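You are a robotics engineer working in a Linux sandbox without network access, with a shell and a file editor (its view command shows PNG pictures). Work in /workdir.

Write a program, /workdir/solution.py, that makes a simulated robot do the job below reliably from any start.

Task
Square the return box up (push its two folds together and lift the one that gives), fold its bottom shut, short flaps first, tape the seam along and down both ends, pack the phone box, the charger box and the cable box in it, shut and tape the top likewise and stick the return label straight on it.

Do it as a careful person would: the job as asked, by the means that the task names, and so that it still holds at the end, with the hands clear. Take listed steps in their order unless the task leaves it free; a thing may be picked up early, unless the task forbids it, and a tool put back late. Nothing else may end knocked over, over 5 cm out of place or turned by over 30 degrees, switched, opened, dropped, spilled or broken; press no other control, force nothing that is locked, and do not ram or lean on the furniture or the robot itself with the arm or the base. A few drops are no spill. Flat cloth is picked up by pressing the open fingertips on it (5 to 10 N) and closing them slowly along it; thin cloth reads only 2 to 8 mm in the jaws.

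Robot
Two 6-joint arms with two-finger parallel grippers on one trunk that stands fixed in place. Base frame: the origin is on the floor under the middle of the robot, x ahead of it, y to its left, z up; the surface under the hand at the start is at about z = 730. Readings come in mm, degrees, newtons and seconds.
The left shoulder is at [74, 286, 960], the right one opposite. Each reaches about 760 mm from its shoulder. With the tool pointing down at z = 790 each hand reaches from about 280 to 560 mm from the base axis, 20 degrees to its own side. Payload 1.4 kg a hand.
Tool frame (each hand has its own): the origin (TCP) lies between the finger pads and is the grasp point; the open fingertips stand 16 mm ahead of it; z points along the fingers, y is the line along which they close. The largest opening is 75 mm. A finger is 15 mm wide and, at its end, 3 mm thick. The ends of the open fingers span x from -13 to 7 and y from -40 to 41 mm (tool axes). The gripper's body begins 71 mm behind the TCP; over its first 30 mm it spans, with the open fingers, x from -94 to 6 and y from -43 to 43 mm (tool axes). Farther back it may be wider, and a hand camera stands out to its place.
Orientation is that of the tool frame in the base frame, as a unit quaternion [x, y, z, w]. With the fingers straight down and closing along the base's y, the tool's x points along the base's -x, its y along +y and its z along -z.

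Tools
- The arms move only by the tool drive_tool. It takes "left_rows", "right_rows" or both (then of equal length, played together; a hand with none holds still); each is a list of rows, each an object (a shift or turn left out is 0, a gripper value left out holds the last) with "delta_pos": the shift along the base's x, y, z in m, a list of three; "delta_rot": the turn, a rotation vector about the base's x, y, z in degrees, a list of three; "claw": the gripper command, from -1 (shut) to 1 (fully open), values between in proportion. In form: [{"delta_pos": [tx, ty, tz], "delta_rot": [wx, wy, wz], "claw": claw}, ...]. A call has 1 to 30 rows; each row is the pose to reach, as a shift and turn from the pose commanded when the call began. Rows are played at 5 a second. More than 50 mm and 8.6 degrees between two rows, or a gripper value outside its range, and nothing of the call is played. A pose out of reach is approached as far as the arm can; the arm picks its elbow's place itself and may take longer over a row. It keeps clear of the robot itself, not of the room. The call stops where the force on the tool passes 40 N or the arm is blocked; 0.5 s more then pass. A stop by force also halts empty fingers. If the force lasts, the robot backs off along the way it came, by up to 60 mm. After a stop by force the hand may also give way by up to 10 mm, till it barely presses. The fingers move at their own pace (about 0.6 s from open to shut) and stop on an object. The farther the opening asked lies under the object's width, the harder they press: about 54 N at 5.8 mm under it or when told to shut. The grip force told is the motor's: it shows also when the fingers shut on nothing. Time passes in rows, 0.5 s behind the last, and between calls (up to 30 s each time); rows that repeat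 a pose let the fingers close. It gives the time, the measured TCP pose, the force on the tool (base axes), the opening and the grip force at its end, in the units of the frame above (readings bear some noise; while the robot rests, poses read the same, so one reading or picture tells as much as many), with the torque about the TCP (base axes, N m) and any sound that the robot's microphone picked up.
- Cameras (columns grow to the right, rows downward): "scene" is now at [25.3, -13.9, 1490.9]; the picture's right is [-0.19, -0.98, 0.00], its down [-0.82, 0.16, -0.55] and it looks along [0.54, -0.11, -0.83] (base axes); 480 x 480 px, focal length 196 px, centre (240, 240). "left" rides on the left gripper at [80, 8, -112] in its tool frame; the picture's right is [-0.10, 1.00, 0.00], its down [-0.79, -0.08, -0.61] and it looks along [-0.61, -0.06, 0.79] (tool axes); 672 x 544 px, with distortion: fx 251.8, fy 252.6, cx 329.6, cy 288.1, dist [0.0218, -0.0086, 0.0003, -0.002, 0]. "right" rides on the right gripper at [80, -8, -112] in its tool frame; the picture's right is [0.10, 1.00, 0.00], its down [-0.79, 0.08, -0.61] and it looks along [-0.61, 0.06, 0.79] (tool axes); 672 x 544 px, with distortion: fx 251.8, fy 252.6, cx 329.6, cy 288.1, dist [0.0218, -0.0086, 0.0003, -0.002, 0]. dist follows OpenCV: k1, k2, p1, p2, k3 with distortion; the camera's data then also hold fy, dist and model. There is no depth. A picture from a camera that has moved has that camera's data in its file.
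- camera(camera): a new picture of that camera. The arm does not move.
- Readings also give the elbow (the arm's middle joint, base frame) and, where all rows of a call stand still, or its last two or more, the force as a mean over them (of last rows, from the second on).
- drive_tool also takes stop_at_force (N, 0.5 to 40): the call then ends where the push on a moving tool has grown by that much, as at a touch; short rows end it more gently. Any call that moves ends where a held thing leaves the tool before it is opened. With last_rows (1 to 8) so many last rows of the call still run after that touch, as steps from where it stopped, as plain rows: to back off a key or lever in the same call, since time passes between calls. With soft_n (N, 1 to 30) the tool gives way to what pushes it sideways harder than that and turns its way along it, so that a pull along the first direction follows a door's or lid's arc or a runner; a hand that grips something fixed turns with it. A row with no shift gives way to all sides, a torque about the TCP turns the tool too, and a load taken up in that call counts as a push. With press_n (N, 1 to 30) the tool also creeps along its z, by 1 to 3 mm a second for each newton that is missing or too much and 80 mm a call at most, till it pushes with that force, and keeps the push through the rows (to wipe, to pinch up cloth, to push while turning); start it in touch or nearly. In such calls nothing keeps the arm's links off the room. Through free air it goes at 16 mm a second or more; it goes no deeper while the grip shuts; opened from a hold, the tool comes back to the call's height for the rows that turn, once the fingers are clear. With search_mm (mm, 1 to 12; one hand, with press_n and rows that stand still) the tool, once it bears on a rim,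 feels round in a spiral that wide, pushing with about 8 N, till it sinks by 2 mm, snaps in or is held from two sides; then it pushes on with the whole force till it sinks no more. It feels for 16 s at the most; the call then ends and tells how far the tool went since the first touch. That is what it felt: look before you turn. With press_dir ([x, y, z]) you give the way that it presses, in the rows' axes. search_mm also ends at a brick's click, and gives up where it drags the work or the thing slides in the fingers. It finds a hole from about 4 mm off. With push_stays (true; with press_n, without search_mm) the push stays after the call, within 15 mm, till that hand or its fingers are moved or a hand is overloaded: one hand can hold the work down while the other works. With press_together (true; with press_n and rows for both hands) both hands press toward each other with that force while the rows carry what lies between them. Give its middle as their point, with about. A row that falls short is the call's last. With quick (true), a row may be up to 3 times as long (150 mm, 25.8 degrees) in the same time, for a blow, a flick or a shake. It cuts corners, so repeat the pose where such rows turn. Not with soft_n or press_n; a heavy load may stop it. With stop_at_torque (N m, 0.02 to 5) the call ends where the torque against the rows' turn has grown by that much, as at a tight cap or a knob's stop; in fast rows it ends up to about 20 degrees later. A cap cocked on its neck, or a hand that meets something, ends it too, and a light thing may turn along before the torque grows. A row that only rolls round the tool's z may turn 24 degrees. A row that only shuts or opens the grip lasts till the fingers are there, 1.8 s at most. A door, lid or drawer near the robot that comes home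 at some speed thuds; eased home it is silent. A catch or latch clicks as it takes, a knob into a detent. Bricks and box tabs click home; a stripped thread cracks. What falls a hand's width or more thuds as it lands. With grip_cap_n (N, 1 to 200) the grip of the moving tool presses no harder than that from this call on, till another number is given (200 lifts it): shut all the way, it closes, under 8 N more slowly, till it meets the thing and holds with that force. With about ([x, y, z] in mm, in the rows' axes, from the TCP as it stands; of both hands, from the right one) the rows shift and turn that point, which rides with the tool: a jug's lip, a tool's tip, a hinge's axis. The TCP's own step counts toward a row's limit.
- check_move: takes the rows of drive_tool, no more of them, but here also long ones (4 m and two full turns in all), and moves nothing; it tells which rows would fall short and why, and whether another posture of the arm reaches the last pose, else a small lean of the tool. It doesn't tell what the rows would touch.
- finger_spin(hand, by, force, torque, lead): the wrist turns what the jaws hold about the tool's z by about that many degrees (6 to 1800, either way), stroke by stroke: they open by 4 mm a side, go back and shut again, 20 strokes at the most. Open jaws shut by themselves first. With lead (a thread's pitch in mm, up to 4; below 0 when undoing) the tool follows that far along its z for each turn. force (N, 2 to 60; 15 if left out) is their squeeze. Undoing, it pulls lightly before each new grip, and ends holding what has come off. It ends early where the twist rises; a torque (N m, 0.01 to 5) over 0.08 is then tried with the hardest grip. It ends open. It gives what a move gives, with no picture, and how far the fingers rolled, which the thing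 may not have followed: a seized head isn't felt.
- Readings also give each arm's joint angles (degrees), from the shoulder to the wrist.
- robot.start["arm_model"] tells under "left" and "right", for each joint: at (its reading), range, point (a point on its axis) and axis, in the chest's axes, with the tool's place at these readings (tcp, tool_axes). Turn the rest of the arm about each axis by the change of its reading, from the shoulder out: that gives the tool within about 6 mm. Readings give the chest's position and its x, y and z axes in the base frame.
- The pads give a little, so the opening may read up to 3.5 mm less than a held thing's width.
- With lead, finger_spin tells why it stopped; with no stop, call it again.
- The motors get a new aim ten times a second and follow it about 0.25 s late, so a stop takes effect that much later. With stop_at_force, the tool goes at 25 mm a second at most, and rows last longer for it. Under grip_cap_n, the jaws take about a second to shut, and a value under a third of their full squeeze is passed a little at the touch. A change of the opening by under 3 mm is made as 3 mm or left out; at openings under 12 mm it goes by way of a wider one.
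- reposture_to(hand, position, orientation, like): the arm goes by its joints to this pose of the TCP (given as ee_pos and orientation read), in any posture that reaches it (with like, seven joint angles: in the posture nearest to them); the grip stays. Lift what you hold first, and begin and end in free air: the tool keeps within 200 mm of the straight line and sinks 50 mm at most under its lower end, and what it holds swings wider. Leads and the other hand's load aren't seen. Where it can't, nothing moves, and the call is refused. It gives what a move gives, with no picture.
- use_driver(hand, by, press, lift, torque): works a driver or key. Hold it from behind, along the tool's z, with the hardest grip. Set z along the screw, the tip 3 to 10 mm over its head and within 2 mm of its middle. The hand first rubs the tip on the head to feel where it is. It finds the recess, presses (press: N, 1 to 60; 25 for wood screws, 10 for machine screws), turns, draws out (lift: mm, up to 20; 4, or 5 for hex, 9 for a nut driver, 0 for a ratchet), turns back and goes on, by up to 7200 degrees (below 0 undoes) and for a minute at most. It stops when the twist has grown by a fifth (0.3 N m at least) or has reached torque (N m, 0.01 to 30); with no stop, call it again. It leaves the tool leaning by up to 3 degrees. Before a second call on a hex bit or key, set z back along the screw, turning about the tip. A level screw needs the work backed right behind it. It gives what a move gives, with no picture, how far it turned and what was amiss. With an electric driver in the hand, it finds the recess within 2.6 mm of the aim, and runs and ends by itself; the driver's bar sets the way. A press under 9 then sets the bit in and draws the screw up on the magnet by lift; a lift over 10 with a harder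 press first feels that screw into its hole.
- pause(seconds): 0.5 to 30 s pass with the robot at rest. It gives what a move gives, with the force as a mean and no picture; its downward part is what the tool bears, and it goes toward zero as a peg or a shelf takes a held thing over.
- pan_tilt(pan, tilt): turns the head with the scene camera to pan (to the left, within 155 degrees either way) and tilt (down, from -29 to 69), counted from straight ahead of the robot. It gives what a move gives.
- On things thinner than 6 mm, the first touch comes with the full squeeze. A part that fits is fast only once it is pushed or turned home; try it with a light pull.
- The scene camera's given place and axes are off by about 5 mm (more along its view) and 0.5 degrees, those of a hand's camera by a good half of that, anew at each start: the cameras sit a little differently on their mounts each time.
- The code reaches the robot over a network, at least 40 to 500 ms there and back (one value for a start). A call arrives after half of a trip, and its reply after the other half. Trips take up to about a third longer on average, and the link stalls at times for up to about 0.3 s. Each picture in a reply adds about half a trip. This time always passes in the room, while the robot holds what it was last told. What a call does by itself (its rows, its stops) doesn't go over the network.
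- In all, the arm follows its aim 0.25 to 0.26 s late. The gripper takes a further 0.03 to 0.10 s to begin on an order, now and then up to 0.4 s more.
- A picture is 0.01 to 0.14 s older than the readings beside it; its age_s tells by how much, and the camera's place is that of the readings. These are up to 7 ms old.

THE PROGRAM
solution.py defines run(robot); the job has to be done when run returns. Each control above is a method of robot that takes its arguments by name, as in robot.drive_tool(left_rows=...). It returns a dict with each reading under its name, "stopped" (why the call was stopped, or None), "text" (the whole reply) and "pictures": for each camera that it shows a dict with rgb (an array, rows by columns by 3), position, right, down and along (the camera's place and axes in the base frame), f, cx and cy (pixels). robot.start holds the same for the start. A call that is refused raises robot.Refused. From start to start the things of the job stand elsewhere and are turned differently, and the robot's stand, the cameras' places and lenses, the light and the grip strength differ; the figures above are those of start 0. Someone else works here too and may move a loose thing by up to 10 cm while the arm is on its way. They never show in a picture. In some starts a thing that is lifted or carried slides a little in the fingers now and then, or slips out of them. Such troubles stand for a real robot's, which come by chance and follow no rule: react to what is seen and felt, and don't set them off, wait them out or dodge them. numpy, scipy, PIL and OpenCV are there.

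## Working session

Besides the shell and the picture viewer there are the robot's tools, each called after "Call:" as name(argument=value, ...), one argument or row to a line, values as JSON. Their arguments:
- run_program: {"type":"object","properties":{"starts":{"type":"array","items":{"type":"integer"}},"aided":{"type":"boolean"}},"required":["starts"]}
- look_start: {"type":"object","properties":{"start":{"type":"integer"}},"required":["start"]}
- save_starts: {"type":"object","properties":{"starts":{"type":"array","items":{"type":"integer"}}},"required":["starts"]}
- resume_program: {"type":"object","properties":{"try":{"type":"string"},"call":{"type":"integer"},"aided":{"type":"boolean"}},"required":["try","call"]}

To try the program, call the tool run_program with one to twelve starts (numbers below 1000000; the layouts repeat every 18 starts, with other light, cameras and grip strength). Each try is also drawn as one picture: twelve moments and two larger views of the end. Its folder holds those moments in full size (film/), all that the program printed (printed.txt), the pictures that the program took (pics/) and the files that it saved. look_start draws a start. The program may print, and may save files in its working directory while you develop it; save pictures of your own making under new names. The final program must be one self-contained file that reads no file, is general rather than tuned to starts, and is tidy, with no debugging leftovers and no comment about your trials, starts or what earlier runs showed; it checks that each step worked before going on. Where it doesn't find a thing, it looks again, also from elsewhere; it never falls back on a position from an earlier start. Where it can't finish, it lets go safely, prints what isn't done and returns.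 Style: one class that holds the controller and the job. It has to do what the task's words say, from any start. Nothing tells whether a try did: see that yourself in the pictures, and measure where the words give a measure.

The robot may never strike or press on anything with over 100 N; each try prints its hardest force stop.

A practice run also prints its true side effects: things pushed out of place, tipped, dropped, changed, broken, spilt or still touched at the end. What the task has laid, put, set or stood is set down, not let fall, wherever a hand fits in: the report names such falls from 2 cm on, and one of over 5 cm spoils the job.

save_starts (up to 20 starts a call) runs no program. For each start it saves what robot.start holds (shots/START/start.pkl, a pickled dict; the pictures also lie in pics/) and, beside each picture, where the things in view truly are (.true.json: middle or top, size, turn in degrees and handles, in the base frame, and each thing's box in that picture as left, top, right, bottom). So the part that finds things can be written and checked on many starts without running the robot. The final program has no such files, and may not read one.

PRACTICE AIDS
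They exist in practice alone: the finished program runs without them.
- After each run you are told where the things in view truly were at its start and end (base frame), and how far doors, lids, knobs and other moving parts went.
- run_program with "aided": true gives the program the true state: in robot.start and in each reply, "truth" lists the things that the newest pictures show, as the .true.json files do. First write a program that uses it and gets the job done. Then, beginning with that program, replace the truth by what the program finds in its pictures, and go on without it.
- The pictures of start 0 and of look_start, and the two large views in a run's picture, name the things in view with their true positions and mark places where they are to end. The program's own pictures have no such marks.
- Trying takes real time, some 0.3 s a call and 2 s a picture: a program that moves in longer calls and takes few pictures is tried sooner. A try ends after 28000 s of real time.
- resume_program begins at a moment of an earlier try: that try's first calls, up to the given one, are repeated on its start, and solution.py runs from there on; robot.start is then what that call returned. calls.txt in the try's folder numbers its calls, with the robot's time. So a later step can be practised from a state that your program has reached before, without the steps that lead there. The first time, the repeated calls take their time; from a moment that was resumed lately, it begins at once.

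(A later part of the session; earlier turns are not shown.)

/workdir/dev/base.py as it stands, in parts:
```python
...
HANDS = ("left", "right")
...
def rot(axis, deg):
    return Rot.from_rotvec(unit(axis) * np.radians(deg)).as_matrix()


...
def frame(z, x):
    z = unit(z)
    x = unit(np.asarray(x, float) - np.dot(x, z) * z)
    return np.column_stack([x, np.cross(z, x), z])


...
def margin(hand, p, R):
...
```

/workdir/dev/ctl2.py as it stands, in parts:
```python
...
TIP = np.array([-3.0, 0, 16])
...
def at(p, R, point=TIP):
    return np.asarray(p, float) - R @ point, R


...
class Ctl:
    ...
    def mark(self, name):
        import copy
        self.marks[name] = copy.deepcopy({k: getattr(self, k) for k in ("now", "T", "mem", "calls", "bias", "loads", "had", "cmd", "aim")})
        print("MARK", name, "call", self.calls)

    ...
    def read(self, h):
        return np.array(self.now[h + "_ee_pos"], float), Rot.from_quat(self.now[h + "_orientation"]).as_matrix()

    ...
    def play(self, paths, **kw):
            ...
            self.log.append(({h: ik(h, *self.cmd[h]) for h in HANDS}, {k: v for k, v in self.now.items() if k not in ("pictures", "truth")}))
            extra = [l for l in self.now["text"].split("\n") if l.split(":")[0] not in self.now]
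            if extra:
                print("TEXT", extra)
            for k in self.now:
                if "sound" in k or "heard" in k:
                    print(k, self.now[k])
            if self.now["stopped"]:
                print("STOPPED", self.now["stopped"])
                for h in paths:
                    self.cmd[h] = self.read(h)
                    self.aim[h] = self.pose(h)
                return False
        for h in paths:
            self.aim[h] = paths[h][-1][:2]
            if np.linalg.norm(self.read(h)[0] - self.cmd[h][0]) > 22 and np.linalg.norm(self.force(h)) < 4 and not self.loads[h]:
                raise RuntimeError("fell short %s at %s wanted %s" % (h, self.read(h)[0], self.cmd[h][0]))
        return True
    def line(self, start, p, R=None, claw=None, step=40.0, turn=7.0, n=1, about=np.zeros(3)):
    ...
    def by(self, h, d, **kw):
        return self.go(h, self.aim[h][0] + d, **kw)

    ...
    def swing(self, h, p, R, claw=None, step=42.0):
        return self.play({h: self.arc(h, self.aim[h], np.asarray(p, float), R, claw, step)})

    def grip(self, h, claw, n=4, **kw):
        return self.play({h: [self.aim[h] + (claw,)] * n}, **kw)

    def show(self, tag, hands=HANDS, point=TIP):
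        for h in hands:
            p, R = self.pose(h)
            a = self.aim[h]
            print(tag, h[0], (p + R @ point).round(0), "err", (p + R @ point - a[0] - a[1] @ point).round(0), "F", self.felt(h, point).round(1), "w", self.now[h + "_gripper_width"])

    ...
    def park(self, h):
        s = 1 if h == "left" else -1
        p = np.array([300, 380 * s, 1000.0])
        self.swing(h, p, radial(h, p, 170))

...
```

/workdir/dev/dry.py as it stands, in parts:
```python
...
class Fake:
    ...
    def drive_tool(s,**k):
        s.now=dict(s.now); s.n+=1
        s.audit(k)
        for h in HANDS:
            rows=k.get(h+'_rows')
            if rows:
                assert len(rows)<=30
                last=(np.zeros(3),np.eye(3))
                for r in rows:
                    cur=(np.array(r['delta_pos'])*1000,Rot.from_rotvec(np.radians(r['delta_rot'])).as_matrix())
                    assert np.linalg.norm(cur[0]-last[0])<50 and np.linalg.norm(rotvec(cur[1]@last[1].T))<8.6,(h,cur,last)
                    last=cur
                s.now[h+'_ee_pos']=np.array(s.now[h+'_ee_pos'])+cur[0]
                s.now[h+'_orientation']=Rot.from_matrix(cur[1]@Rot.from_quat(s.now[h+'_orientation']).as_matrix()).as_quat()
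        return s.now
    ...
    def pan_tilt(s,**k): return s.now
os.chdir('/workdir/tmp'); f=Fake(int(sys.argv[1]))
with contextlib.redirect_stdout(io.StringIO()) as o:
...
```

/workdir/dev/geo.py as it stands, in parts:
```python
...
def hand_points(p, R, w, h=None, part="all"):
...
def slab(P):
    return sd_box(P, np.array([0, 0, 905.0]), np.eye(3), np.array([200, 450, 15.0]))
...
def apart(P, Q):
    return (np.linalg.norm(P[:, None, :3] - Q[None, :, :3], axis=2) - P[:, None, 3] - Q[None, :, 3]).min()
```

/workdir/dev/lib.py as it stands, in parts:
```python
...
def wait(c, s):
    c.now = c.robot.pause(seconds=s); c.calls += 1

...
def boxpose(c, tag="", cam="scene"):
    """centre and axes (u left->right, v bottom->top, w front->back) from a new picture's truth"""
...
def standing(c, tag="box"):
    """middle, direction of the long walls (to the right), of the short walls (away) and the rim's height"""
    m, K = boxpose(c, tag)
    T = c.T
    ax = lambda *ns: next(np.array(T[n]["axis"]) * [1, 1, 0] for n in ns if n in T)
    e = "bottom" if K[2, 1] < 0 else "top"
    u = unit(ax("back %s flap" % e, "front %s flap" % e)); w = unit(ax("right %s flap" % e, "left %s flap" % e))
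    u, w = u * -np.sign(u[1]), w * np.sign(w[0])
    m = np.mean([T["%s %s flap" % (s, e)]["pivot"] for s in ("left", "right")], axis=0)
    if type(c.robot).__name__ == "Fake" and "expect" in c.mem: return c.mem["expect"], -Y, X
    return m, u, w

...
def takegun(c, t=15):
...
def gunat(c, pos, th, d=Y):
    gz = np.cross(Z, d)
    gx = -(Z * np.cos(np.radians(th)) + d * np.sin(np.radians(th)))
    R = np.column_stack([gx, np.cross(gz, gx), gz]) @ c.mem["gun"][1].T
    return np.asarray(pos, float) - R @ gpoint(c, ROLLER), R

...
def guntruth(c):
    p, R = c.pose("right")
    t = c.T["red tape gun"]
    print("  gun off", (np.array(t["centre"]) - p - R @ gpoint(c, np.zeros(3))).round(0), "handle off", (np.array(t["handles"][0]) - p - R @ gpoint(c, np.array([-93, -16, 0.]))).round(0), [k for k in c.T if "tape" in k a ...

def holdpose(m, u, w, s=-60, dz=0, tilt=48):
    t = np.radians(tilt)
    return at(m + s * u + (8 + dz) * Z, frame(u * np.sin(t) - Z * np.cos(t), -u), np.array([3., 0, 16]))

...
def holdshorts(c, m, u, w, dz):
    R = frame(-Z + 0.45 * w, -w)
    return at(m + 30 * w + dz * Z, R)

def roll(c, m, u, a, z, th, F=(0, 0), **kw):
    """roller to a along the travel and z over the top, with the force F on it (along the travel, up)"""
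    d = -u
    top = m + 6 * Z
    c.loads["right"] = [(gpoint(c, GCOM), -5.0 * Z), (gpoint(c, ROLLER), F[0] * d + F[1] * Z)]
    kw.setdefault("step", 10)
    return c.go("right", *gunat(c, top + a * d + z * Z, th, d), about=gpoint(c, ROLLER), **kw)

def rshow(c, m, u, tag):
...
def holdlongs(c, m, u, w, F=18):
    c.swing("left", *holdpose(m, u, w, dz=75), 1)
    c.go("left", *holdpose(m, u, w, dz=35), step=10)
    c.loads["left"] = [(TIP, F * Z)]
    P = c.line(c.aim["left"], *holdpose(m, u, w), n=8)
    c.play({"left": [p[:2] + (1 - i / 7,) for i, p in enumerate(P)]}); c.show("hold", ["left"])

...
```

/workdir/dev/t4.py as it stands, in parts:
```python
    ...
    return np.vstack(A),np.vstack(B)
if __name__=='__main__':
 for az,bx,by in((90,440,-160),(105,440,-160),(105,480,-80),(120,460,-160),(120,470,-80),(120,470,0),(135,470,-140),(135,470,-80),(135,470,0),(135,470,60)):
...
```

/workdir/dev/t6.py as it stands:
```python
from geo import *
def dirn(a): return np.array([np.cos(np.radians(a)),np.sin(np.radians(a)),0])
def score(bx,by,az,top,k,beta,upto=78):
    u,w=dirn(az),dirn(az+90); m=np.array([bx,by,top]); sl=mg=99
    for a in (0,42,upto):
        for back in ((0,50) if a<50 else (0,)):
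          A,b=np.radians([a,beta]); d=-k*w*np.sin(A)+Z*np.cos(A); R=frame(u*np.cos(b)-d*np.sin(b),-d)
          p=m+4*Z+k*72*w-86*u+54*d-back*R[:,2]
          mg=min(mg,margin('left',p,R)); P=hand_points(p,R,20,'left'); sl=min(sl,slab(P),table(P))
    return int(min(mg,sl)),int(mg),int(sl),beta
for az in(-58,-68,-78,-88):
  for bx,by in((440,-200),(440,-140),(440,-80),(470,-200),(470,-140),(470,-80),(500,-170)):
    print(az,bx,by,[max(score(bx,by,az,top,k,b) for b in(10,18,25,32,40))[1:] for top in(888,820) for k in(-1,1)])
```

```bash
cd /workdir/dev; cat >> lib.py <<'EOF'

def longs2(c, m, u, w, k, to=None, az=None, beta=25, rho=54, between=None):
    """pinch-turn one long flap, then drag the box by it"""
    def hand(a, back=0, m=m, u=u):
        w = np.cross(Z, u)
        a, b = np.radians([a, beta])
        d = -k * w * np.sin(a) + Z * np.cos(a)
        R = frame(u * np.cos(b) - d * np.sin(b), -d)
        return m + 4 * Z + k * 72 * w - 84 * u + rho * d - back * R[:, 2], R
    h = "left"
    c.loads[h] = []
    c.swing(h, *hand(0, 55), 0.2)
    c.go(h, *hand(0), step=20)
    c.grip(h, -1, 5, grip_cap_n=200)
    c.loads[h] = [(np.zeros(3), 3 * Z)]
    c.play({h: [hand(a) + (None,) for a in np.linspace(0, 80, 17)[1:]]}); c.show("turned", [h]); boxpose(c)
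    if between: between()
    else: wait(c, 3)
    c.loads[h] = []
    c.play({h: [hand(a) + (None,) for a in np.linspace(80, 42, 6)[1:]]})
    m2, u2 = (np.r_[to, m[2]], dirn(az)) if to else (m, u)
    c.go(h, *hand(42, 0, m2, u2), step=10, turn=3)
    c.grip(h, -0.4, 2)
    c.go(h, *hand(42, 55, m2, u2))
    c.mem["expect"] = m2; c.mem["expect_u"] = u2

def tape(c, m, u, w, part):
    if part == 0:
        roll(c, m, u, -135, -55, -20, step=25)
        roll(c, m, u, -113, -57, -20, step=5); rshow(c, m, u, "touch")
        roll(c, m, u, -112, -57, -20, (-4.5, 0), n=6); rshow(c, m, u, "press")
        roll(c, m, u, -112, -30, -20, (-4.5, -2)); rshow(c, m, u, "up")
        roll(c, m, u, -112, 0, -20, (-4.5, -2)); rshow(c, m, u, "up"); boxpose(c)
        roll(c, m, u, -106, 15, -20, (-2, -2), n=3)
        roll(c, m, u, -85, 16, -20, (0, 0), n=3); rshow(c, m, u, "corner")
        roll(c, m, u, -75, 13, -15, (0, 5), n=3); rshow(c, m, u, "down")
        roll(c, m, u, -40, 13, -10, (0, 6))
        roll(c, m, u, 0, 13, -5, (0, 7)); rshow(c, m, u, "top"); boxpose(c)
    if part == 1:
        c.loads["left"] = []
        c.grip("left", None, 3)
        c.by("left", -30 * u + 30 * Z)
        taz = np.degrees(np.arctan2(u[1], u[0])) - 40
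        R = frame(dirn(taz) * np.sin(np.radians(55)) - Z * np.cos(np.radians(55)), -dirn(taz)) @ rot(Z, -30)
        p = m + 6 * Z - 40 * u + 52 * w
        c.go("left", *at(p + 35 * Z - 20 * u, R), -1)
        c.go("left", *at(p + 4 * Z, R), step=10)
        c.loads["left"] = [(TIP, 16 * Z)]
        c.go("left", *at(p, R), n=5); c.show("hold2", ["left"]); boxpose(c)
        roll(c, m, u, 45, 13, 15, (0, 6))
        roll(c, m, u, 85, 13, 35, (0, 5)); rshow(c, m, u, "top"); boxpose(c)
    if part == 2:
        roll(c, m, u, 100, 13, 44, (0, 2), n=3); rshow(c, m, u, "edge")
        roll(c, m, u, 114, 4, 46, (0, 0), n=3); rshow(c, m, u, "round")
        roll(c, m, u, 113, -12, 46, (2, 0), n=3); rshow(c, m, u, "round")
        roll(c, m, u, 111, -18, 46, (4.5, 0), n=3); rshow(c, m, u, "wall"); boxpose(c)
        roll(c, m, u, 111, -52, 46, (4.5, 0), step=6); rshow(c, m, u, "wall"); boxpose(c)
        for th in (38, 30, 24):
            roll(c, m, u, 111, -52, th, (4.5, 0), turn=3); rshow(c, m, u, "cut")
        roll(c, m, u, 135, -35, 28, n=4)
        roll(c, m, u, 135, 50, 20); boxpose(c)
EOF
sed -i 's/return c.mem\["expect"\], -Y, X/return c.mem["expect"], c.mem["expect_u"], np.cross(Z, c.mem["expect_u"])/; s/and "expect" in c.mem: return c.mem\["expect"\]/and "expect_u" in c.mem: return c.mem["expect"]/' lib.py
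cat > e31.py <<'EOF'

START, RESUME = 7, ("057_start7", "shorts")

def go(c, robot):
    m, u, w = standing(c)
    def leave():
        c.loads["right"] = []
        c.go("right", *holdshorts(c, m, u, w, 100), step=25)
        c.park("right")
    longs2(c, m, u, w, -1, (490, -185), -64, between=leave)
    m, u, w = standing(c)
    longs2(c, m, u, w, 1, (455, -170), -56, beta=32)
    m, u, w = standing(c)
    c.mark("creased")
    takegun(c, 12)
    if c.now["right_gripper_width"] < 10 and type(robot).__name__ != "Fake": return
    c.swing("right", *gunat(c, m + 190 * u + 60 * Z, -20, -u))
    holdlongs(c, m, u, w)
    m, u, w = standing(c); guntruth(c)
    c.mark("ready")
    tape(c, m, u, w, 0)
    c.mark("half")
    tape(c, m, u, w, 1)
    c.mark("edge")
    tape(c, m, u, w, 2)
    c.mark("cut")
EOF
./mk e31.py
```

```text
1 go:803 longs2:744 {'slab': -1}
2 go:803 longs2:745 go:272 {'slab': -3}
3 go:803 longs2:746 {'slab': 12}
4 go:803 longs2:748 {'slab': 10}
calls 53 OK
```

Call:
resume_program(
  try="057_start7",
  call=114,
  aided=true,
)

```text
start 7: the program crashed; ended at 265 s after 28 calls; force stops 0; side effects: wc gun is still touched; picture: runs/058_start7/film.png
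truly, at the start (base frame, mm): return box middle [505.0, -211.0, 732.0], turned -106.0 degrees; phone box middle [645.0, 193.0, 745.0], turned 156.0 degrees; return box inside top [467.0, -199.0, 803.0], turned -106.0 degrees; charger box middle [359.0, 53.0, 747.0], turned -37.0 degrees; cable box middle [525.0, 16.0, 743.0], turned -146.0 degrees; return label middle [647.0, 22.0, 805.0], turned -92.0 degrees; return box front bottom flap middle [427.0, -188.0, 732.0], turned to 0.0 degrees (shut 90.0, open 0.0); return box left bottom flap middle [438.0, -165.0, 738.0], turned to 0.0 degrees (shut 90.0, open 0.0); return box back bottom flap middle [388.0, -322.0, 741.0], turned to 0.0 degrees (shut 90.0, open 0.0); return box left wall middle [512.0, -187.0, 738.0], turned to 2.0 degrees (shut 90.0, open 0.0); return box back wall middle [466.0, -345.0, 741.0], turned to 178.0 degrees (shut 90.0, open 0.0); return box left top flap middle [587.0, -209.0, 738.0], turned to 0.0 degrees (shut 90.0, open 0.0); return box front top flap middle [583.0, -234.0, 732.0], turned to 0.0 degrees (shut 90.0, open 0.0); return box back top flap middle [544.0, -368.0, 741.0], turned to 0.0 degrees (shut 90.0, open 0.0); label feeder middle [673.0, 21.0, 767.0], turned -92.0 degrees
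truly, at the end (base frame, mm): return box middle [414.0, -215.0, 846.0], turned -41.0 degrees; phone box middle [645.0, 193.0, 745.0], turned 156.0 degrees; return box inside top [461.0, -161.0, 886.0], turned -41.0 degrees; charger box middle [302.0, 298.0, 747.0], turned 0.0 degrees; cable box middle [503.0, 304.0, 743.0], turned 89.0 degrees; return label middle [647.0, 22.0, 805.0], turned -92.0 degrees; red tape gun middle [400.0, -474.0, 955.0], turned 49.0 degrees; return box left bottom flap middle [415.0, -121.0, 891.0], turned to 85.3 degrees (shut 90.0, open 0.0); return box left wall middle [388.0, -97.0, 846.0], turned to 90.2 degrees (shut 90.0, open 0.0); return box back bottom flap middle [497.0, -119.0, 924.0], turned to 27.4 degrees (shut 90.0, open 0.0); return box front bottom flap middle [429.0, -198.0, 920.0], turned to 39.8 degrees (shut 90.0, open 0.0); return box back wall middle [508.0, -106.0, 846.0], turned to 89.8 degrees (shut 90.0, open 0.0); return box left top flap middle [388.0, -97.0, 769.0], turned to 0.0 degrees (shut 90.0, open 0.0); return box right bottom flap middle [507.0, -201.0, 891.0], turned to 85.9 degrees (shut 90.0, open 0.0); return box right wall middle [534.0, -224.0, 846.0], turned to 90.2 degrees (shut 90.0, open 0.0); return box front top flap middle [415.0, -215.0, 765.0], turned to 1.3 degrees (shut 90.0, open 0.0)
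truly, parts that move: return box front bottom flap turns from 90 (shut) to 0 (open) degrees: 0 at the start, -0.7 to 77.9 on the way, 39.8 at the end; return box left bottom flap turns from 90 (shut) to 0 (open) degrees: 0 at the start, 0 to 117.7 on the way, 85.3 at the end; return box back bottom flap turns from 90 (shut) to 0 (open) degrees: 0 at the start, -0.9 to 50.9 on the way, 27.4 at the end; return box left wall turns from 90 (shut) to 0 (open) degrees: 2 at the start, 2 to 90.6 on the way, 90.2 at the end; return box back wall turns from 90 (shut) to 0 (open) degrees: 178 at the start, 89.4 to 178 on the way, 89.8 at the end; return box left top flap turns from 90 (shut) to 0 (open) degrees: 0 at the start, 0 to 0 on the way, 0 at the end; return box front top flap turns from 90 (shut) to 0 (open) degrees: 0 at the start, -0.2 to 7.4 on the way, 1.3 at the end; return box back top flap turns from 90 (shut) to 0 (open) degrees: 0 at the start, 0 to 1.1 on the way, 0.7 at the end
box #115 [ 436. -129.  846.] u az -53 el 0 v [ 0. -0. -1.] walls 88 92 88 bot lrfb 105 107 -1 0 top ? 0 0 0
turned l [374. -90. 903.] err [-1. -1.  2.] F [ 0.4 -1.8  0.4] w 2.7
 #120 [ 436. -128.  846.] u az -53 el 0 v [ 0. -0. -1.] walls 88 92 88 bot lrfb 105 107 78 -1 top 0 0 ? 0
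box #127 [ 491. -186.  846.] u az -64 el -0 v [-0.  0. -1.] walls 88 92 88 bot lrfb 88 84 42 -1 top 0 ? 0 1
turned l [ 476. -133.  947.] err [ -7. -20.  47.] F [-2.8 -0.7  6.9] w 2.7
 #132 [ 504. -214.  880.] u az -68 el 11 v [ 0.5   0.02 -0.86] walls 90 90 90 bot lrfb 87 87 40 51 top 0 ? 5 0
box #138 [ 461. -161.  846.] u az -41 el -0 v [-0.  0. -1.] walls 90 90 90 bot lrfb 85 86 40 27 top 0 ? 1 1
MARK creased call 138
Traceback (most recent call last):
  File "solution.py", line 326, in run
    go(c, robot)
    ~~^^^^^^^^^^
  File "solution.py", line 810, in go
    c.swing("right", *gunat(c, m + 190 * u + 60 * Z, -20, -u))
    ~~~~~~~^^^^^^^^^^^^^^^^^^^^^^^^^^^^^^^^^^^^^^^^^^^^^^^^^^^
  File "solution.py", line 282, in swing
    return self.play({h: self.arc(h, self.aim[h], np.asarray(p, float), R, claw, step)})
                         ~~~~~~~~^^^^^^^^^^^^^^^^^^^^^^^^^^^^^^^^^^^^^^^^^^^^^^^^^^^^^
  File "solution.py", line 263, in arc
    raise RuntimeError("out of reach %s %s" % (h, p))
RuntimeError: out of reach right [ 678.78 -342.93 1113.75]
```

```bash
cd /workdir/dev; python3 - <<'EOF'
s=open('t6.py').read()
s=s[:s.index('for az in')].replace('-86*u','-89*u')
s+='''
for az in(-58,-68,-78):
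  for bx,by in((440,-220),(440,-170),(470,-220),(470,-170),(500,-220),(500,-170),(520,-170)):
    print(az,bx,by,[score(bx,by,az,top,k,18,72)[1:3] for top in(888,820) for k in(-1,1)])
'''
open('t6.py','w').write(s)
EOF
python3 t6.py
```

```text
-58 440 -220 [(26, 13), (23, -2), (16, 25), (12, -19)]
-58 440 -170 [(22, 13), (16, -4), (11, 25), (4, -22)]
-58 470 -220 [(30, 34), (25, 18), (21, 25), (15, 2)]
-58 470 -170 [(26, 36), (19, 15), (16, 27), (7, 2)]
-58 500 -220 [(34, 31), (28, 34), (26, 23), (18, 22)]
-58 500 -170 [(30, 34), (21, 37), (21, 25), (11, 23)]
-58 520 -170 [(33, 33), (23, 36), (24, 24), (13, 27)]
-68 440 -220 [(32, 33), (21, 17), (23, 25), (10, 3)]
-68 440 -170 [(29, 36), (15, 13), (19, 27), (3, 1)]
-68 470 -220 [(37, 31), (24, 36), (28, 22), (14, 23)]
-68 470 -170 [(33, 34), (18, 37), (24, 25), (7, 24)]
-68 500 -220 [(36, 28), (27, 34), (34, 19), (18, 25)]
-68 500 -170 [(31, 31), (21, 37), (30, 23), (11, 28)]
-68 520 -170 [(30, 29), (24, 36), (30, 21), (13, 27)]
-78 440 -220 [(28, 30), (22, 37), (28, 22), (11, 27)]
-78 440 -170 [(23, 33), (16, 39), (23, 25), (4, 28)]
-78 470 -220 [(26, 27), (25, 35), (26, 19), (15, 26)]
-78 470 -170 [(21, 30), (20, 38), (21, 22), (9, 29)]
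-78 500 -220 [(24, 23), (29, 31), (24, 15), (19, 25)]
-78 500 -170 [(19, 27), (24, 35), (19, 19), (13, 27)]
-78 520 -170 [(18, 25), (26, 32), (18, 16), (16, 26)]
```

```bash
cd /workdir/dev; sed -i 's/def longs2(c, m, u, w, k, to=None, az=None, beta=25, rho=54, between=None):/def longs2(c, m, u, w, k, to=None, az=None, beta=18, rho=54, between=None):/; s/- 84 \* u + rho \* d - back/- 89 * u + rho * d - back/; s/np.linspace(0, 80, 17)\[1:\]\]}); c.show("turned"/np.linspace(0, 76, 17)[1:]]}); c.show("turned"/; s/np.linspace(80, 42, 6)/np.linspace(76, 42, 6)/' lib.py
cat > ev.py <<'EOF'
# kinematic margins of phases for several box places
import sys, io, contextlib, pickle
src=open('dry.py').read(); src=src[:src.index("os.chdir")]
exec(src)
code=''.join(open(f).read() for f in ('base.py','ctl2.py','lib.py'))
G={}; exec(compile(code,'solution','exec'),G); globals().update({k:v for k,v in G.items() if k not in('margin','ik')})
class Fake(Fake):
    def audit(s,k):
        n=max(len(k.get(h+'_rows') or []) for h in HANDS)
        for i in list(range(0,n,3))+[n-1]:
            P={}
            for h in HANDS:
                p=np.array(s.now[h+'_ee_pos'],float); R=Rot.from_quat(s.now[h+'_orientation']).as_matrix(); rows=k.get(h+'_rows')
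                if rows:
                    r=rows[i]; p=p+np.array(r['delta_pos'])*1000; R=Rot.from_rotvec(np.radians(r['delta_rot'])).as_matrix()@R
                    if 'claw' in r: s.W[h]=37.5*(1+r['claw'])
                    s.w[h[0]]=min(s.w[h[0]],margin(h,p,R))
                P[h]=hand_points(p,R,s.W[h],h)
                if rows: s.w['s']=min(s.w['s'],slab(P[h]))
            s.w['a']=min(s.w['a'],apart(P['left'],P['right']))
G['OFFS'][7]={h:[0]*6 for h in HANDS}
def trial(phases,x,y,az,top):
    f=Fake(7); f.w=dict(l=99,r=99,s=99,a=99); c=Ctl(f,7); f.T=f.start['truth']
    m,u=np.array([x,y,top],float),dirn(az); w=np.cross(Z,u)
    G['standing']=lambda c,tag='':(m,u,w); G['boxpose']=lambda *a,**k:None
    c.T={k:{'now':0} for k in('right bottom flap','left bottom flap')}; c.T['red tape gun']=dict(centre=[398,-475,759],yaw=49)
    c.park('left'); c.park('right'); out=[]
    for name,fn in phases:
        f.w=dict(l=99,r=99,s=99,a=99)
        try:
            with contextlib.redirect_stdout(io.StringIO()): fn(c,m,u,w)
            out.append(name+' '+' '.join('%s%d'%(k,v) for k,v in f.w.items() if v<20))
        except RuntimeError as e:
            out.append(name+' X:%d'%[fr.lineno for fr in traceback.extract_tb(e.__traceback__) if fr.name not in('play','go','swing','arc','both','by','roll')][-1]); c.loads={h:[] for h in HANDS}; c.park('left'); c.park('right')
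    print(x,y,az,top,' | '.join(out))
def near(c,m,u,w):
    def leave():
        c.loads["right"] = []; c.go("right", *holdshorts(c, m, u, w, 85), step=25); c.park("right")
    longs2(c,m,u,w,-1,between=leave)
def ready(c,m,u,w):
    takegun(c,12); c.swing("right", *gunat(c, m + 150 * u - 30 * Z, -20, -u)); holdlongs(c,m,u,w)
PH=[('sh',shorts2),('near',near),('far',lambda c,m,u,w:longs2(c,m,u,w,1)),('rdy',ready)]+[('t%d'%i,lambda c,m,u,w,i=i:tape(c,m,u,w,i)) for i in range(3)]
if __name__=='__main__':
  for x,y,az in((455,-170,-56),(470,-190,-60),(470,-190,-66),(485,-210,-60),(485,-170,-62)):
    for top in(888,820): trial(PH,x,y,az,top)
EOF
python3 ev.py
```

```text
455 -170 -56 888 sh l18 r9 | near r17 s-3 a16 | far l17 s-12 | rdy r13 | t0  | t1  | t2 
455 -170 -56 820 sh l8 r19 s-20 a18 | near l13 r17 s-18 a14 | far l6 s-20 | rdy r13 | t0  | t1 s19 | t2 
470 -190 -60 888 sh l18 r8 | near r17 a15 | far s10 | rdy r13 | t0  | t1 X:778 | t2 r17
470 -190 -60 820 sh l13 r19 s4 a18 | near r17 s1 a14 | far l10 s-2 | rdy r13 | t0  | t1 X:779 | t2 r18
470 -190 -66 888 sh l18 r7 | near r17 a13 | far  | rdy r13 | t0  | t1 X:778 | t2 r17
470 -190 -66 820 sh l17 a19 | near r17 s19 a12 | far l10 s11 | rdy r13 | t0  | t1 X:778 | t2 r18
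485 -210 -60 888 sh l18 r6 | near r17 a15 | far  | rdy r13 | t0  | t1 X:778 | t2 r17
485 -210 -60 820 sh l18 r19 s19 a17 | near r17 s16 a14 | far l15 s8 | rdy r13 | t0  | t1 X:778 | t2 r18
485 -170 -62 888 sh l18 r5 | near r17 a13 | far l19 | rdy r13 | t0  | t1 X:778 | t2 r17
485 -170 -62 820 sh l15 r19 a18 | near r17 a11 | far l9 s13 | rdy r13 | t0  | t1 X:778 | t2 r18
```

```bash
cd /workdir/dev; sed -i 's/(490, -185), -64, between/(487, -210), -64, between/; s/(455, -170), -56, beta=32)/(452, -165), -56)/; s/m + 190 \* u + 60 \* Z, -20/m + 160 * u - 20 * Z, -20/' e31.py; ./mk e31.py
```

```text
1 go:803 longs2:744 {'slab': -22}
2 go:803 longs2:745 go:272 {'slab': -9}
3 go:803 longs2:746 {'slab': 11}
4 go:803 longs2:748 {'slab': 4}
7 go:803 longs2:752 {'slab': 12}
calls 53 OK
```

Call:
resume_program(
  try="057_start7",
  call=114,
  aided=true,
)

```text
start 7: the program crashed; ended at 298 s after 47 calls; force stops 0; side effects: wc carton back bottom is still touched; wc gun is still touched; picture: runs/059_start7/film.png
truly, at the start (base frame, mm): return box middle [505.0, -211.0, 732.0], turned -106.0 degrees; phone box middle [645.0, 193.0, 745.0], turned 156.0 degrees; return box inside top [467.0, -199.0, 803.0], turned -106.0 degrees; charger box middle [359.0, 53.0, 747.0], turned -37.0 degrees; cable box middle [525.0, 16.0, 743.0], turned -146.0 degrees; return label middle [647.0, 22.0, 805.0], turned -92.0 degrees; return box front bottom flap middle [427.0, -188.0, 732.0], turned to 0.0 degrees (shut 90.0, open 0.0); return box left bottom flap middle [438.0, -165.0, 738.0], turned to 0.0 degrees (shut 90.0, open 0.0); return box back bottom flap middle [388.0, -322.0, 741.0], turned to 0.0 degrees (shut 90.0, open 0.0); return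 box left wall middle [512.0, -187.0, 738.0], turned to 2.0 degrees (shut 90.0, open 0.0); return box back wall middle [466.0, -345.0, 741.0], turned to 178.0 degrees (shut 90.0, open 0.0); return box left top flap middle [587.0, -209.0, 738.0], turned to 0.0 degrees (shut 90.0, open 0.0); return box front top flap middle [583.0, -234.0, 732.0], turned to 0.0 degrees (shut 90.0, open 0.0); return box back top flap middle [544.0, -368.0, 741.0], turned to 0.0 degrees (shut 90.0, open 0.0); label feeder middle [673.0, 21.0, 767.0], turned -92.0 degrees
truly, at the end (base frame, mm): return box middle [302.0, -136.0, 846.0], turned -57.0 degrees; phone box middle [645.0, 193.0, 745.0], turned 156.0 degrees; return box inside top [361.0, -96.0, 886.0], turned -57.0 degrees; charger box middle [302.0, 298.0, 747.0], turned 0.0 degrees; cable box middle [503.0, 304.0, 743.0], turned 89.0 degrees; return label middle [647.0, 22.0, 805.0], turned -92.0 degrees; return box back bottom flap middle [403.0, -77.0, 916.0], turned to 48.3 degrees (shut 90.0, open 0.0); return box right bottom flap middle [398.0, -149.0, 889.0], turned to 88.5 degrees (shut 90.0, open 0.0); red tape gun middle [477.0, -245.0, 985.0], turned 164.0 degrees; return box front bottom flap middle [323.0, -122.0, 917.0], turned to 45.8 degrees (shut 90.0, open 0.0); return box left bottom flap middle [328.0, -49.0, 889.0], turned to 88.5 degrees (shut 90.0, open 0.0); return box back wall middle [425.0, -62.0, 846.0], turned to 92.6 degrees (shut 90.0, open 0.0); return box right wall middle [417.0, -180.0, 846.0], turned to 87.4 degrees (shut 90.0, open 0.0); return box left wall middle [310.0, -18.0, 846.0], turned to 87.4 degrees (shut 90.0, open 0.0); return box back top flap middle [424.0, -62.0, 765.0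], turned to 0.7 degrees (shut 90.0, open 0.0); return box right top flap middle [416.0, -180.0, 769.0], turned to 0.1 degrees (shut 90.0, open 0.0)
truly, parts that move: return box front bottom flap turns from 90 (shut) to 0 (open) degrees: 0 at the start, -0.7 to 78.3 on the way, 45.8 at the end; return box left bottom flap turns from 90 (shut) to 0 (open) degrees: 0 at the start, 0 to 105.5 on the way, 88.5 at the end; return box back bottom flap turns from 90 (shut) to 0 (open) degrees: 0 at the start, -0.5 to 75.7 on the way, 48.3 at the end; return box left wall turns from 90 (shut) to 0 (open) degrees: 2 at the start, 2 to 89.8 on the way, 87.4 at the end; return box back wall turns from 90 (shut) to 0 (open) degrees: 178 at the start, 90.2 to 178 on the way, 92.6 at the end; return box left top flap turns from 90 (shut) to 0 (open) degrees: 0 at the start, 0 to 0 on the way, 0 at the end; return box front top flap turns from 90 (shut) to 0 (open) degrees: 0 at the start, 0 to 1 on the way, 0.3 at the end; return box back top flap turns from 90 (shut) to 0 (open) degrees: 0 at the start, -0.1 to 1.7 on the way, 0.7 at the end
13.  846.] u az -65 el -0 v [-0.  0. -1.] walls 88 92 88 bot lrfb 87 84 40 0 top 0 ? 0 0
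turned l [ 477. -136.  907.] err [2. 2. 2.] F [0.4 0.2 3. ] w 2.7
 #132 [ 485. -212.  847.] u az -64 el 0 v [ 0. -0. -1.] walls 90 90 90 bot lrfb 89 89 37 76 top 0 0 1 1
box #138 [ 451. -168.  846.] u az -57 el -0 v [-0.  0. -1.] walls 90 90 90 bot lrfb 86 86 37 41 top 0 ? 1 1
MARK creased call 138
STOPPED stopped in row 8 (left hand): the arm was blocked (hand on something outside); the commanded pose is now the measured one
hold l [ 431. -133.  921.] err [0. 0. 0.] F [0. 0. 0.] w 37.5
box #147 [ 456. -182.  846.] u az -52 el -0 v [ 0.  0. -1.] walls 90 90 90 bot lrfb 89 89 78 72 top 0 ? ? 2
  gun off [-5. -1. -3.] handle off [-5. -0. -2.] []
MARK ready call 147
touch a -114 z -72 side 9 th -22 F [ 0.3 -2.8  3.4] w 21.9
press a -71 z -66 side 19 th -29 F [-1.2 -3.7  6.1] w 21.9
up a -71 z -37 side 18 th -29 F [-1.  -5.3  5.9] w 21.9
up a -70 z -6 side 17 th -29 F [-0.9 -5.3  5.6] w 21.9
 #153 [ 419. -157.  846.] u az -55 el -0 v [ 0.  0. -1.] walls 89 91 89 bot lrfb 88 89 46 67 top 0 ? ? 1
corner a -75 z 2 side 10 th -23 F [ 1.  -2.4  1.6] w 21.9
down a -72 z -26 side 20 th -19 F [ 0.6 -1.7  0.5] w 21.9
heard rip
top a -27 z -37 side 26 th -5 F [-2.7 -4.3 -3.4] w 21.9
 #159 [ 396. -123.  846.] u az -59 el 0 v [ 0.01 -0.   -1.  ] walls 87 93 87 bot lrfb 88 89 46 68 top ? 0 ? 1
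MARK half call 159
Traceback (most recent call last):
  File "solution.py", line 326, in run
    go(c, robot)
    ~~^^^^^^^^^^
  File "solution.py", line 816, in go
    tape(c, m, u, w, 1)
    ~~~~^^^^^^^^^^^^^^^
  File "solution.py", line 774, in tape
    c.by("left", -30 * u + 30 * Z)
    ~~~~^^^^^^^^^^^^^^^^^^^^^^^^^^
  File "solution.py", line 275, in by
    return self.go(h, self.aim[h][0] + d, **kw)
           ~~~~~~~^^^^^^^^^^^^^^^^^^^^^^^^^^^^^
  File "solution.py", line 272, in go
    return self.play({h: self.line(self.aim[h], p, R, claw, step, turn, n, about)}, **kw)
           ~~~~~~~~~^^^^^^^^^^^^^^^^^^^^^^^^^^^^^^^^^^^^^^^^^^^^^^^^^^^^^^^^^^^^^^^^^^^^^
  File "solution.py", line 244, in play
    raise RuntimeError("fell short %s at %s wanted %s" % (h, self.read(h)[0], self.cmd[h][0]))
RuntimeError: fell short left at [392.1 -90.2 936.2] wanted [ 400.24 -100.9   958.53]
```

```bash
cd /workdir/dev; python3 - <<'EOF'
s=open('lib.py').read()
s=s.replace('''    c.loads["left"] = [(TIP, F * Z)]
    P = c.line(c.aim["left"], *holdpose(m, u, w), n=8)
    c.play({"left": [p[:2] + (1 - i / 7,) for i, p in enumerate(P)]}); c.show("hold", ["left"])''','''    P = c.line(c.aim["left"], *holdpose(m, u, w), n=9)
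    for j in (0, 3, 6):
        c.play({"left": [P[i][:2] + (1 - i / 8, [(TIP, F * (i + 1) / 9 * Z)]) for i in range(j, j + 3)]})
    c.show("hold", ["left"])''')
s=s.replace('''        c.loads["left"] = [(TIP, 16 * Z)]
        c.go("left", *at(p, R), n=5); c.show''','''        for F in (6, 11, 16):
            c.loads["left"] = [(TIP, F * Z)]
            c.go("left", *at(p, R), n=3)
        c.show''')
s=s.replace('''        c.loads["left"] = []
        c.grip("left", None, 3)
        c.by("left", -30 * u + 30 * Z)
        taz''','''        c.loads["left"] = []
        c.grip("left", None, 6)
        c.by("left", -30 * u + 30 * Z)
        taz''')
open('lib.py','w').write(s)
s=open('e31.py').read()
s=s[:s.index("    def leave")].replace('("057_start7", "shorts")','("059_start7", "creased")')+s[s.index("    takegun"):]
open('e32.py','w').write(s)
s=open('ctl2.py').read()
s=s.replace('''                print("STOPPED", self.now["stopped"])
''','''                raise RuntimeError("STOPPED " + self.now["stopped"])
''').replace('''    try:
        go(c, robot)
    finally:''','''    try:
        go(c, robot)
    except RuntimeError as e:
        if type(robot).__name__ == "Fake": raise
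        import traceback
        print("ERR", e, [f.lineno for f in traceback.extract_tb(e.__traceback__)])
    finally:''')
open('ctl2.py','w').write(s)
EOF
./mk e32.py
```

```text
calls 39 OK
```

Call:
resume_program(
  try="059_start7",
  call=138,
  aided=true,
)

```text
start 7: the program ran to its end; ended at 280 s after 11 calls; force stops 0; side effects: wc carton back bottom is still touched; wc carton front bottom is still touched; wc gun is still touched; picture: runs/060_start7/film.png
truly, at the start (base frame, mm): return box middle [505.0, -211.0, 732.0], turned -106.0 degrees; phone box middle [645.0, 193.0, 745.0], turned 156.0 degrees; return box inside top [467.0, -199.0, 803.0], turned -106.0 degrees; charger box middle [359.0, 53.0, 747.0], turned -37.0 degrees; cable box middle [525.0, 16.0, 743.0], turned -146.0 degrees; return label middle [647.0, 22.0, 805.0], turned -92.0 degrees; return box front bottom flap middle [427.0, -188.0, 732.0], turned to 0.0 degrees (shut 90.0, open 0.0); return box left bottom flap middle [438.0, -165.0, 738.0], turned to 0.0 degrees (shut 90.0, open 0.0); return box back bottom flap middle [388.0, -322.0, 741.0], turned to 0.0 degrees (shut 90.0, open 0.0); return box left wall middle [512.0, -187.0, 738.0], turned to 2.0 degrees (shut 90.0, open 0.0); return box back wall middle [466.0, -345.0, 741.0], turned to 178.0 degrees (shut 90.0, open 0.0); return box left top flap middle [587.0, -209.0, 738.0], turned to 0.0 degrees (shut 90.0, open 0.0); return box front top flap middle [583.0, -234.0, 732.0], turned to 0.0 degrees (shut 90.0, open 0.0); return box back top flap middle [544.0, -368.0, 741.0], turned to 0.0 degrees (shut 90.0, open 0.0); label feeder middle [673.0, 21.0, 767.0], turned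 -92.0 degrees
truly, at the end (base frame, mm): return box middle [400.0, -225.0, 846.0], turned -52.0 degrees; phone box middle [645.0, 193.0, 745.0], turned 156.0 degrees; return box inside top [457.0, -181.0, 886.0], turned -52.0 degrees; charger box middle [302.0, 298.0, 747.0], turned 0.0 degrees; cable box middle [503.0, 304.0, 743.0], turned 89.0 degrees; return label middle [647.0, 22.0, 805.0], turned -92.0 degrees; return box left bottom flap middle [419.0, -133.0, 889.0], turned to 88.9 degrees (shut 90.0, open 0.0); red tape gun middle [583.0, -382.0, 969.0], turned 126.0 degrees; return box back bottom flap middle [487.0, -158.0, 903.0], turned to 71.8 degrees (shut 90.0, open 0.0); return box left wall middle [398.0, -105.0, 846.0], turned to 89.6 degrees (shut 90.0, open 0.0); return box front bottom flap middle [428.0, -204.0, 900.0], turned to 78.1 degrees (shut 90.0, open 0.0); return box back wall middle [514.0, -137.0, 846.0], turned to 90.4 degrees (shut 90.0, open 0.0); return box right bottom flap middle [495.0, -229.0, 889.0], turned to 88.8 degrees (shut 90.0, open 0.0); return box left top flap middle [398.0, -105.0, 769.0], turned to 0.0 degrees (shut 90.0, open 0.0); return box back top flap middle [514.0, -138.0, 765.0], turned to 1.1 degrees (shut 90.0, open 0.0); return box right wall middle [517.0, -258.0, 846.0], turned to 89.6 degrees (shut 90.0, open 0.0)
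truly, parts that move: return box front bottom flap turns from 90 (shut) to 0 (open) degrees: 0 at the start, -0.7 to 90 on the way, 78.1 at the end; return box left bottom flap turns from 90 (shut) to 0 (open) degrees: 0 at the start, 0 to 105.5 on the way, 88.9 at the end; return box back bottom flap turns from 90 (shut) to 0 (open) degrees: 0 at the start, -0.5 to 88 on the way, 71.8 at the end; return box left wall turns from 90 (shut) to 0 (open) degrees: 2 at the start, 2 to 89.8 on the way, 89.6 at the end; return box back wall turns from 90 (shut) to 0 (open) degrees: 178 at the start, 90.2 to 178 on the way, 90.4 at the end; return box left top flap turns from 90 (shut) to 0 (open) degrees: 0 at the start, 0 to 0 on the way, 0 at the end; return box front top flap turns from 90 (shut) to 0 (open) degrees: 0 at the start, 0 to 1 on the way, 0.8 at the end; return box back top flap turns from 90 (shut) to 0 (open) degrees: 0 at the start, -0.1 to 1.1 on the way, 1.1 at the end
box #139 [ 451. -168.  846.] u az -57 el -0 v [-0.  0. -1.] walls 90 90 90 bot lrfb 86 86 37 41 top 0 ? 1 1
ERR STOPPED stopped in row 3 (left hand): the arm was blocked (hand on something outside); the commanded pose is now the measured one [326, 809, 645, 236]
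```

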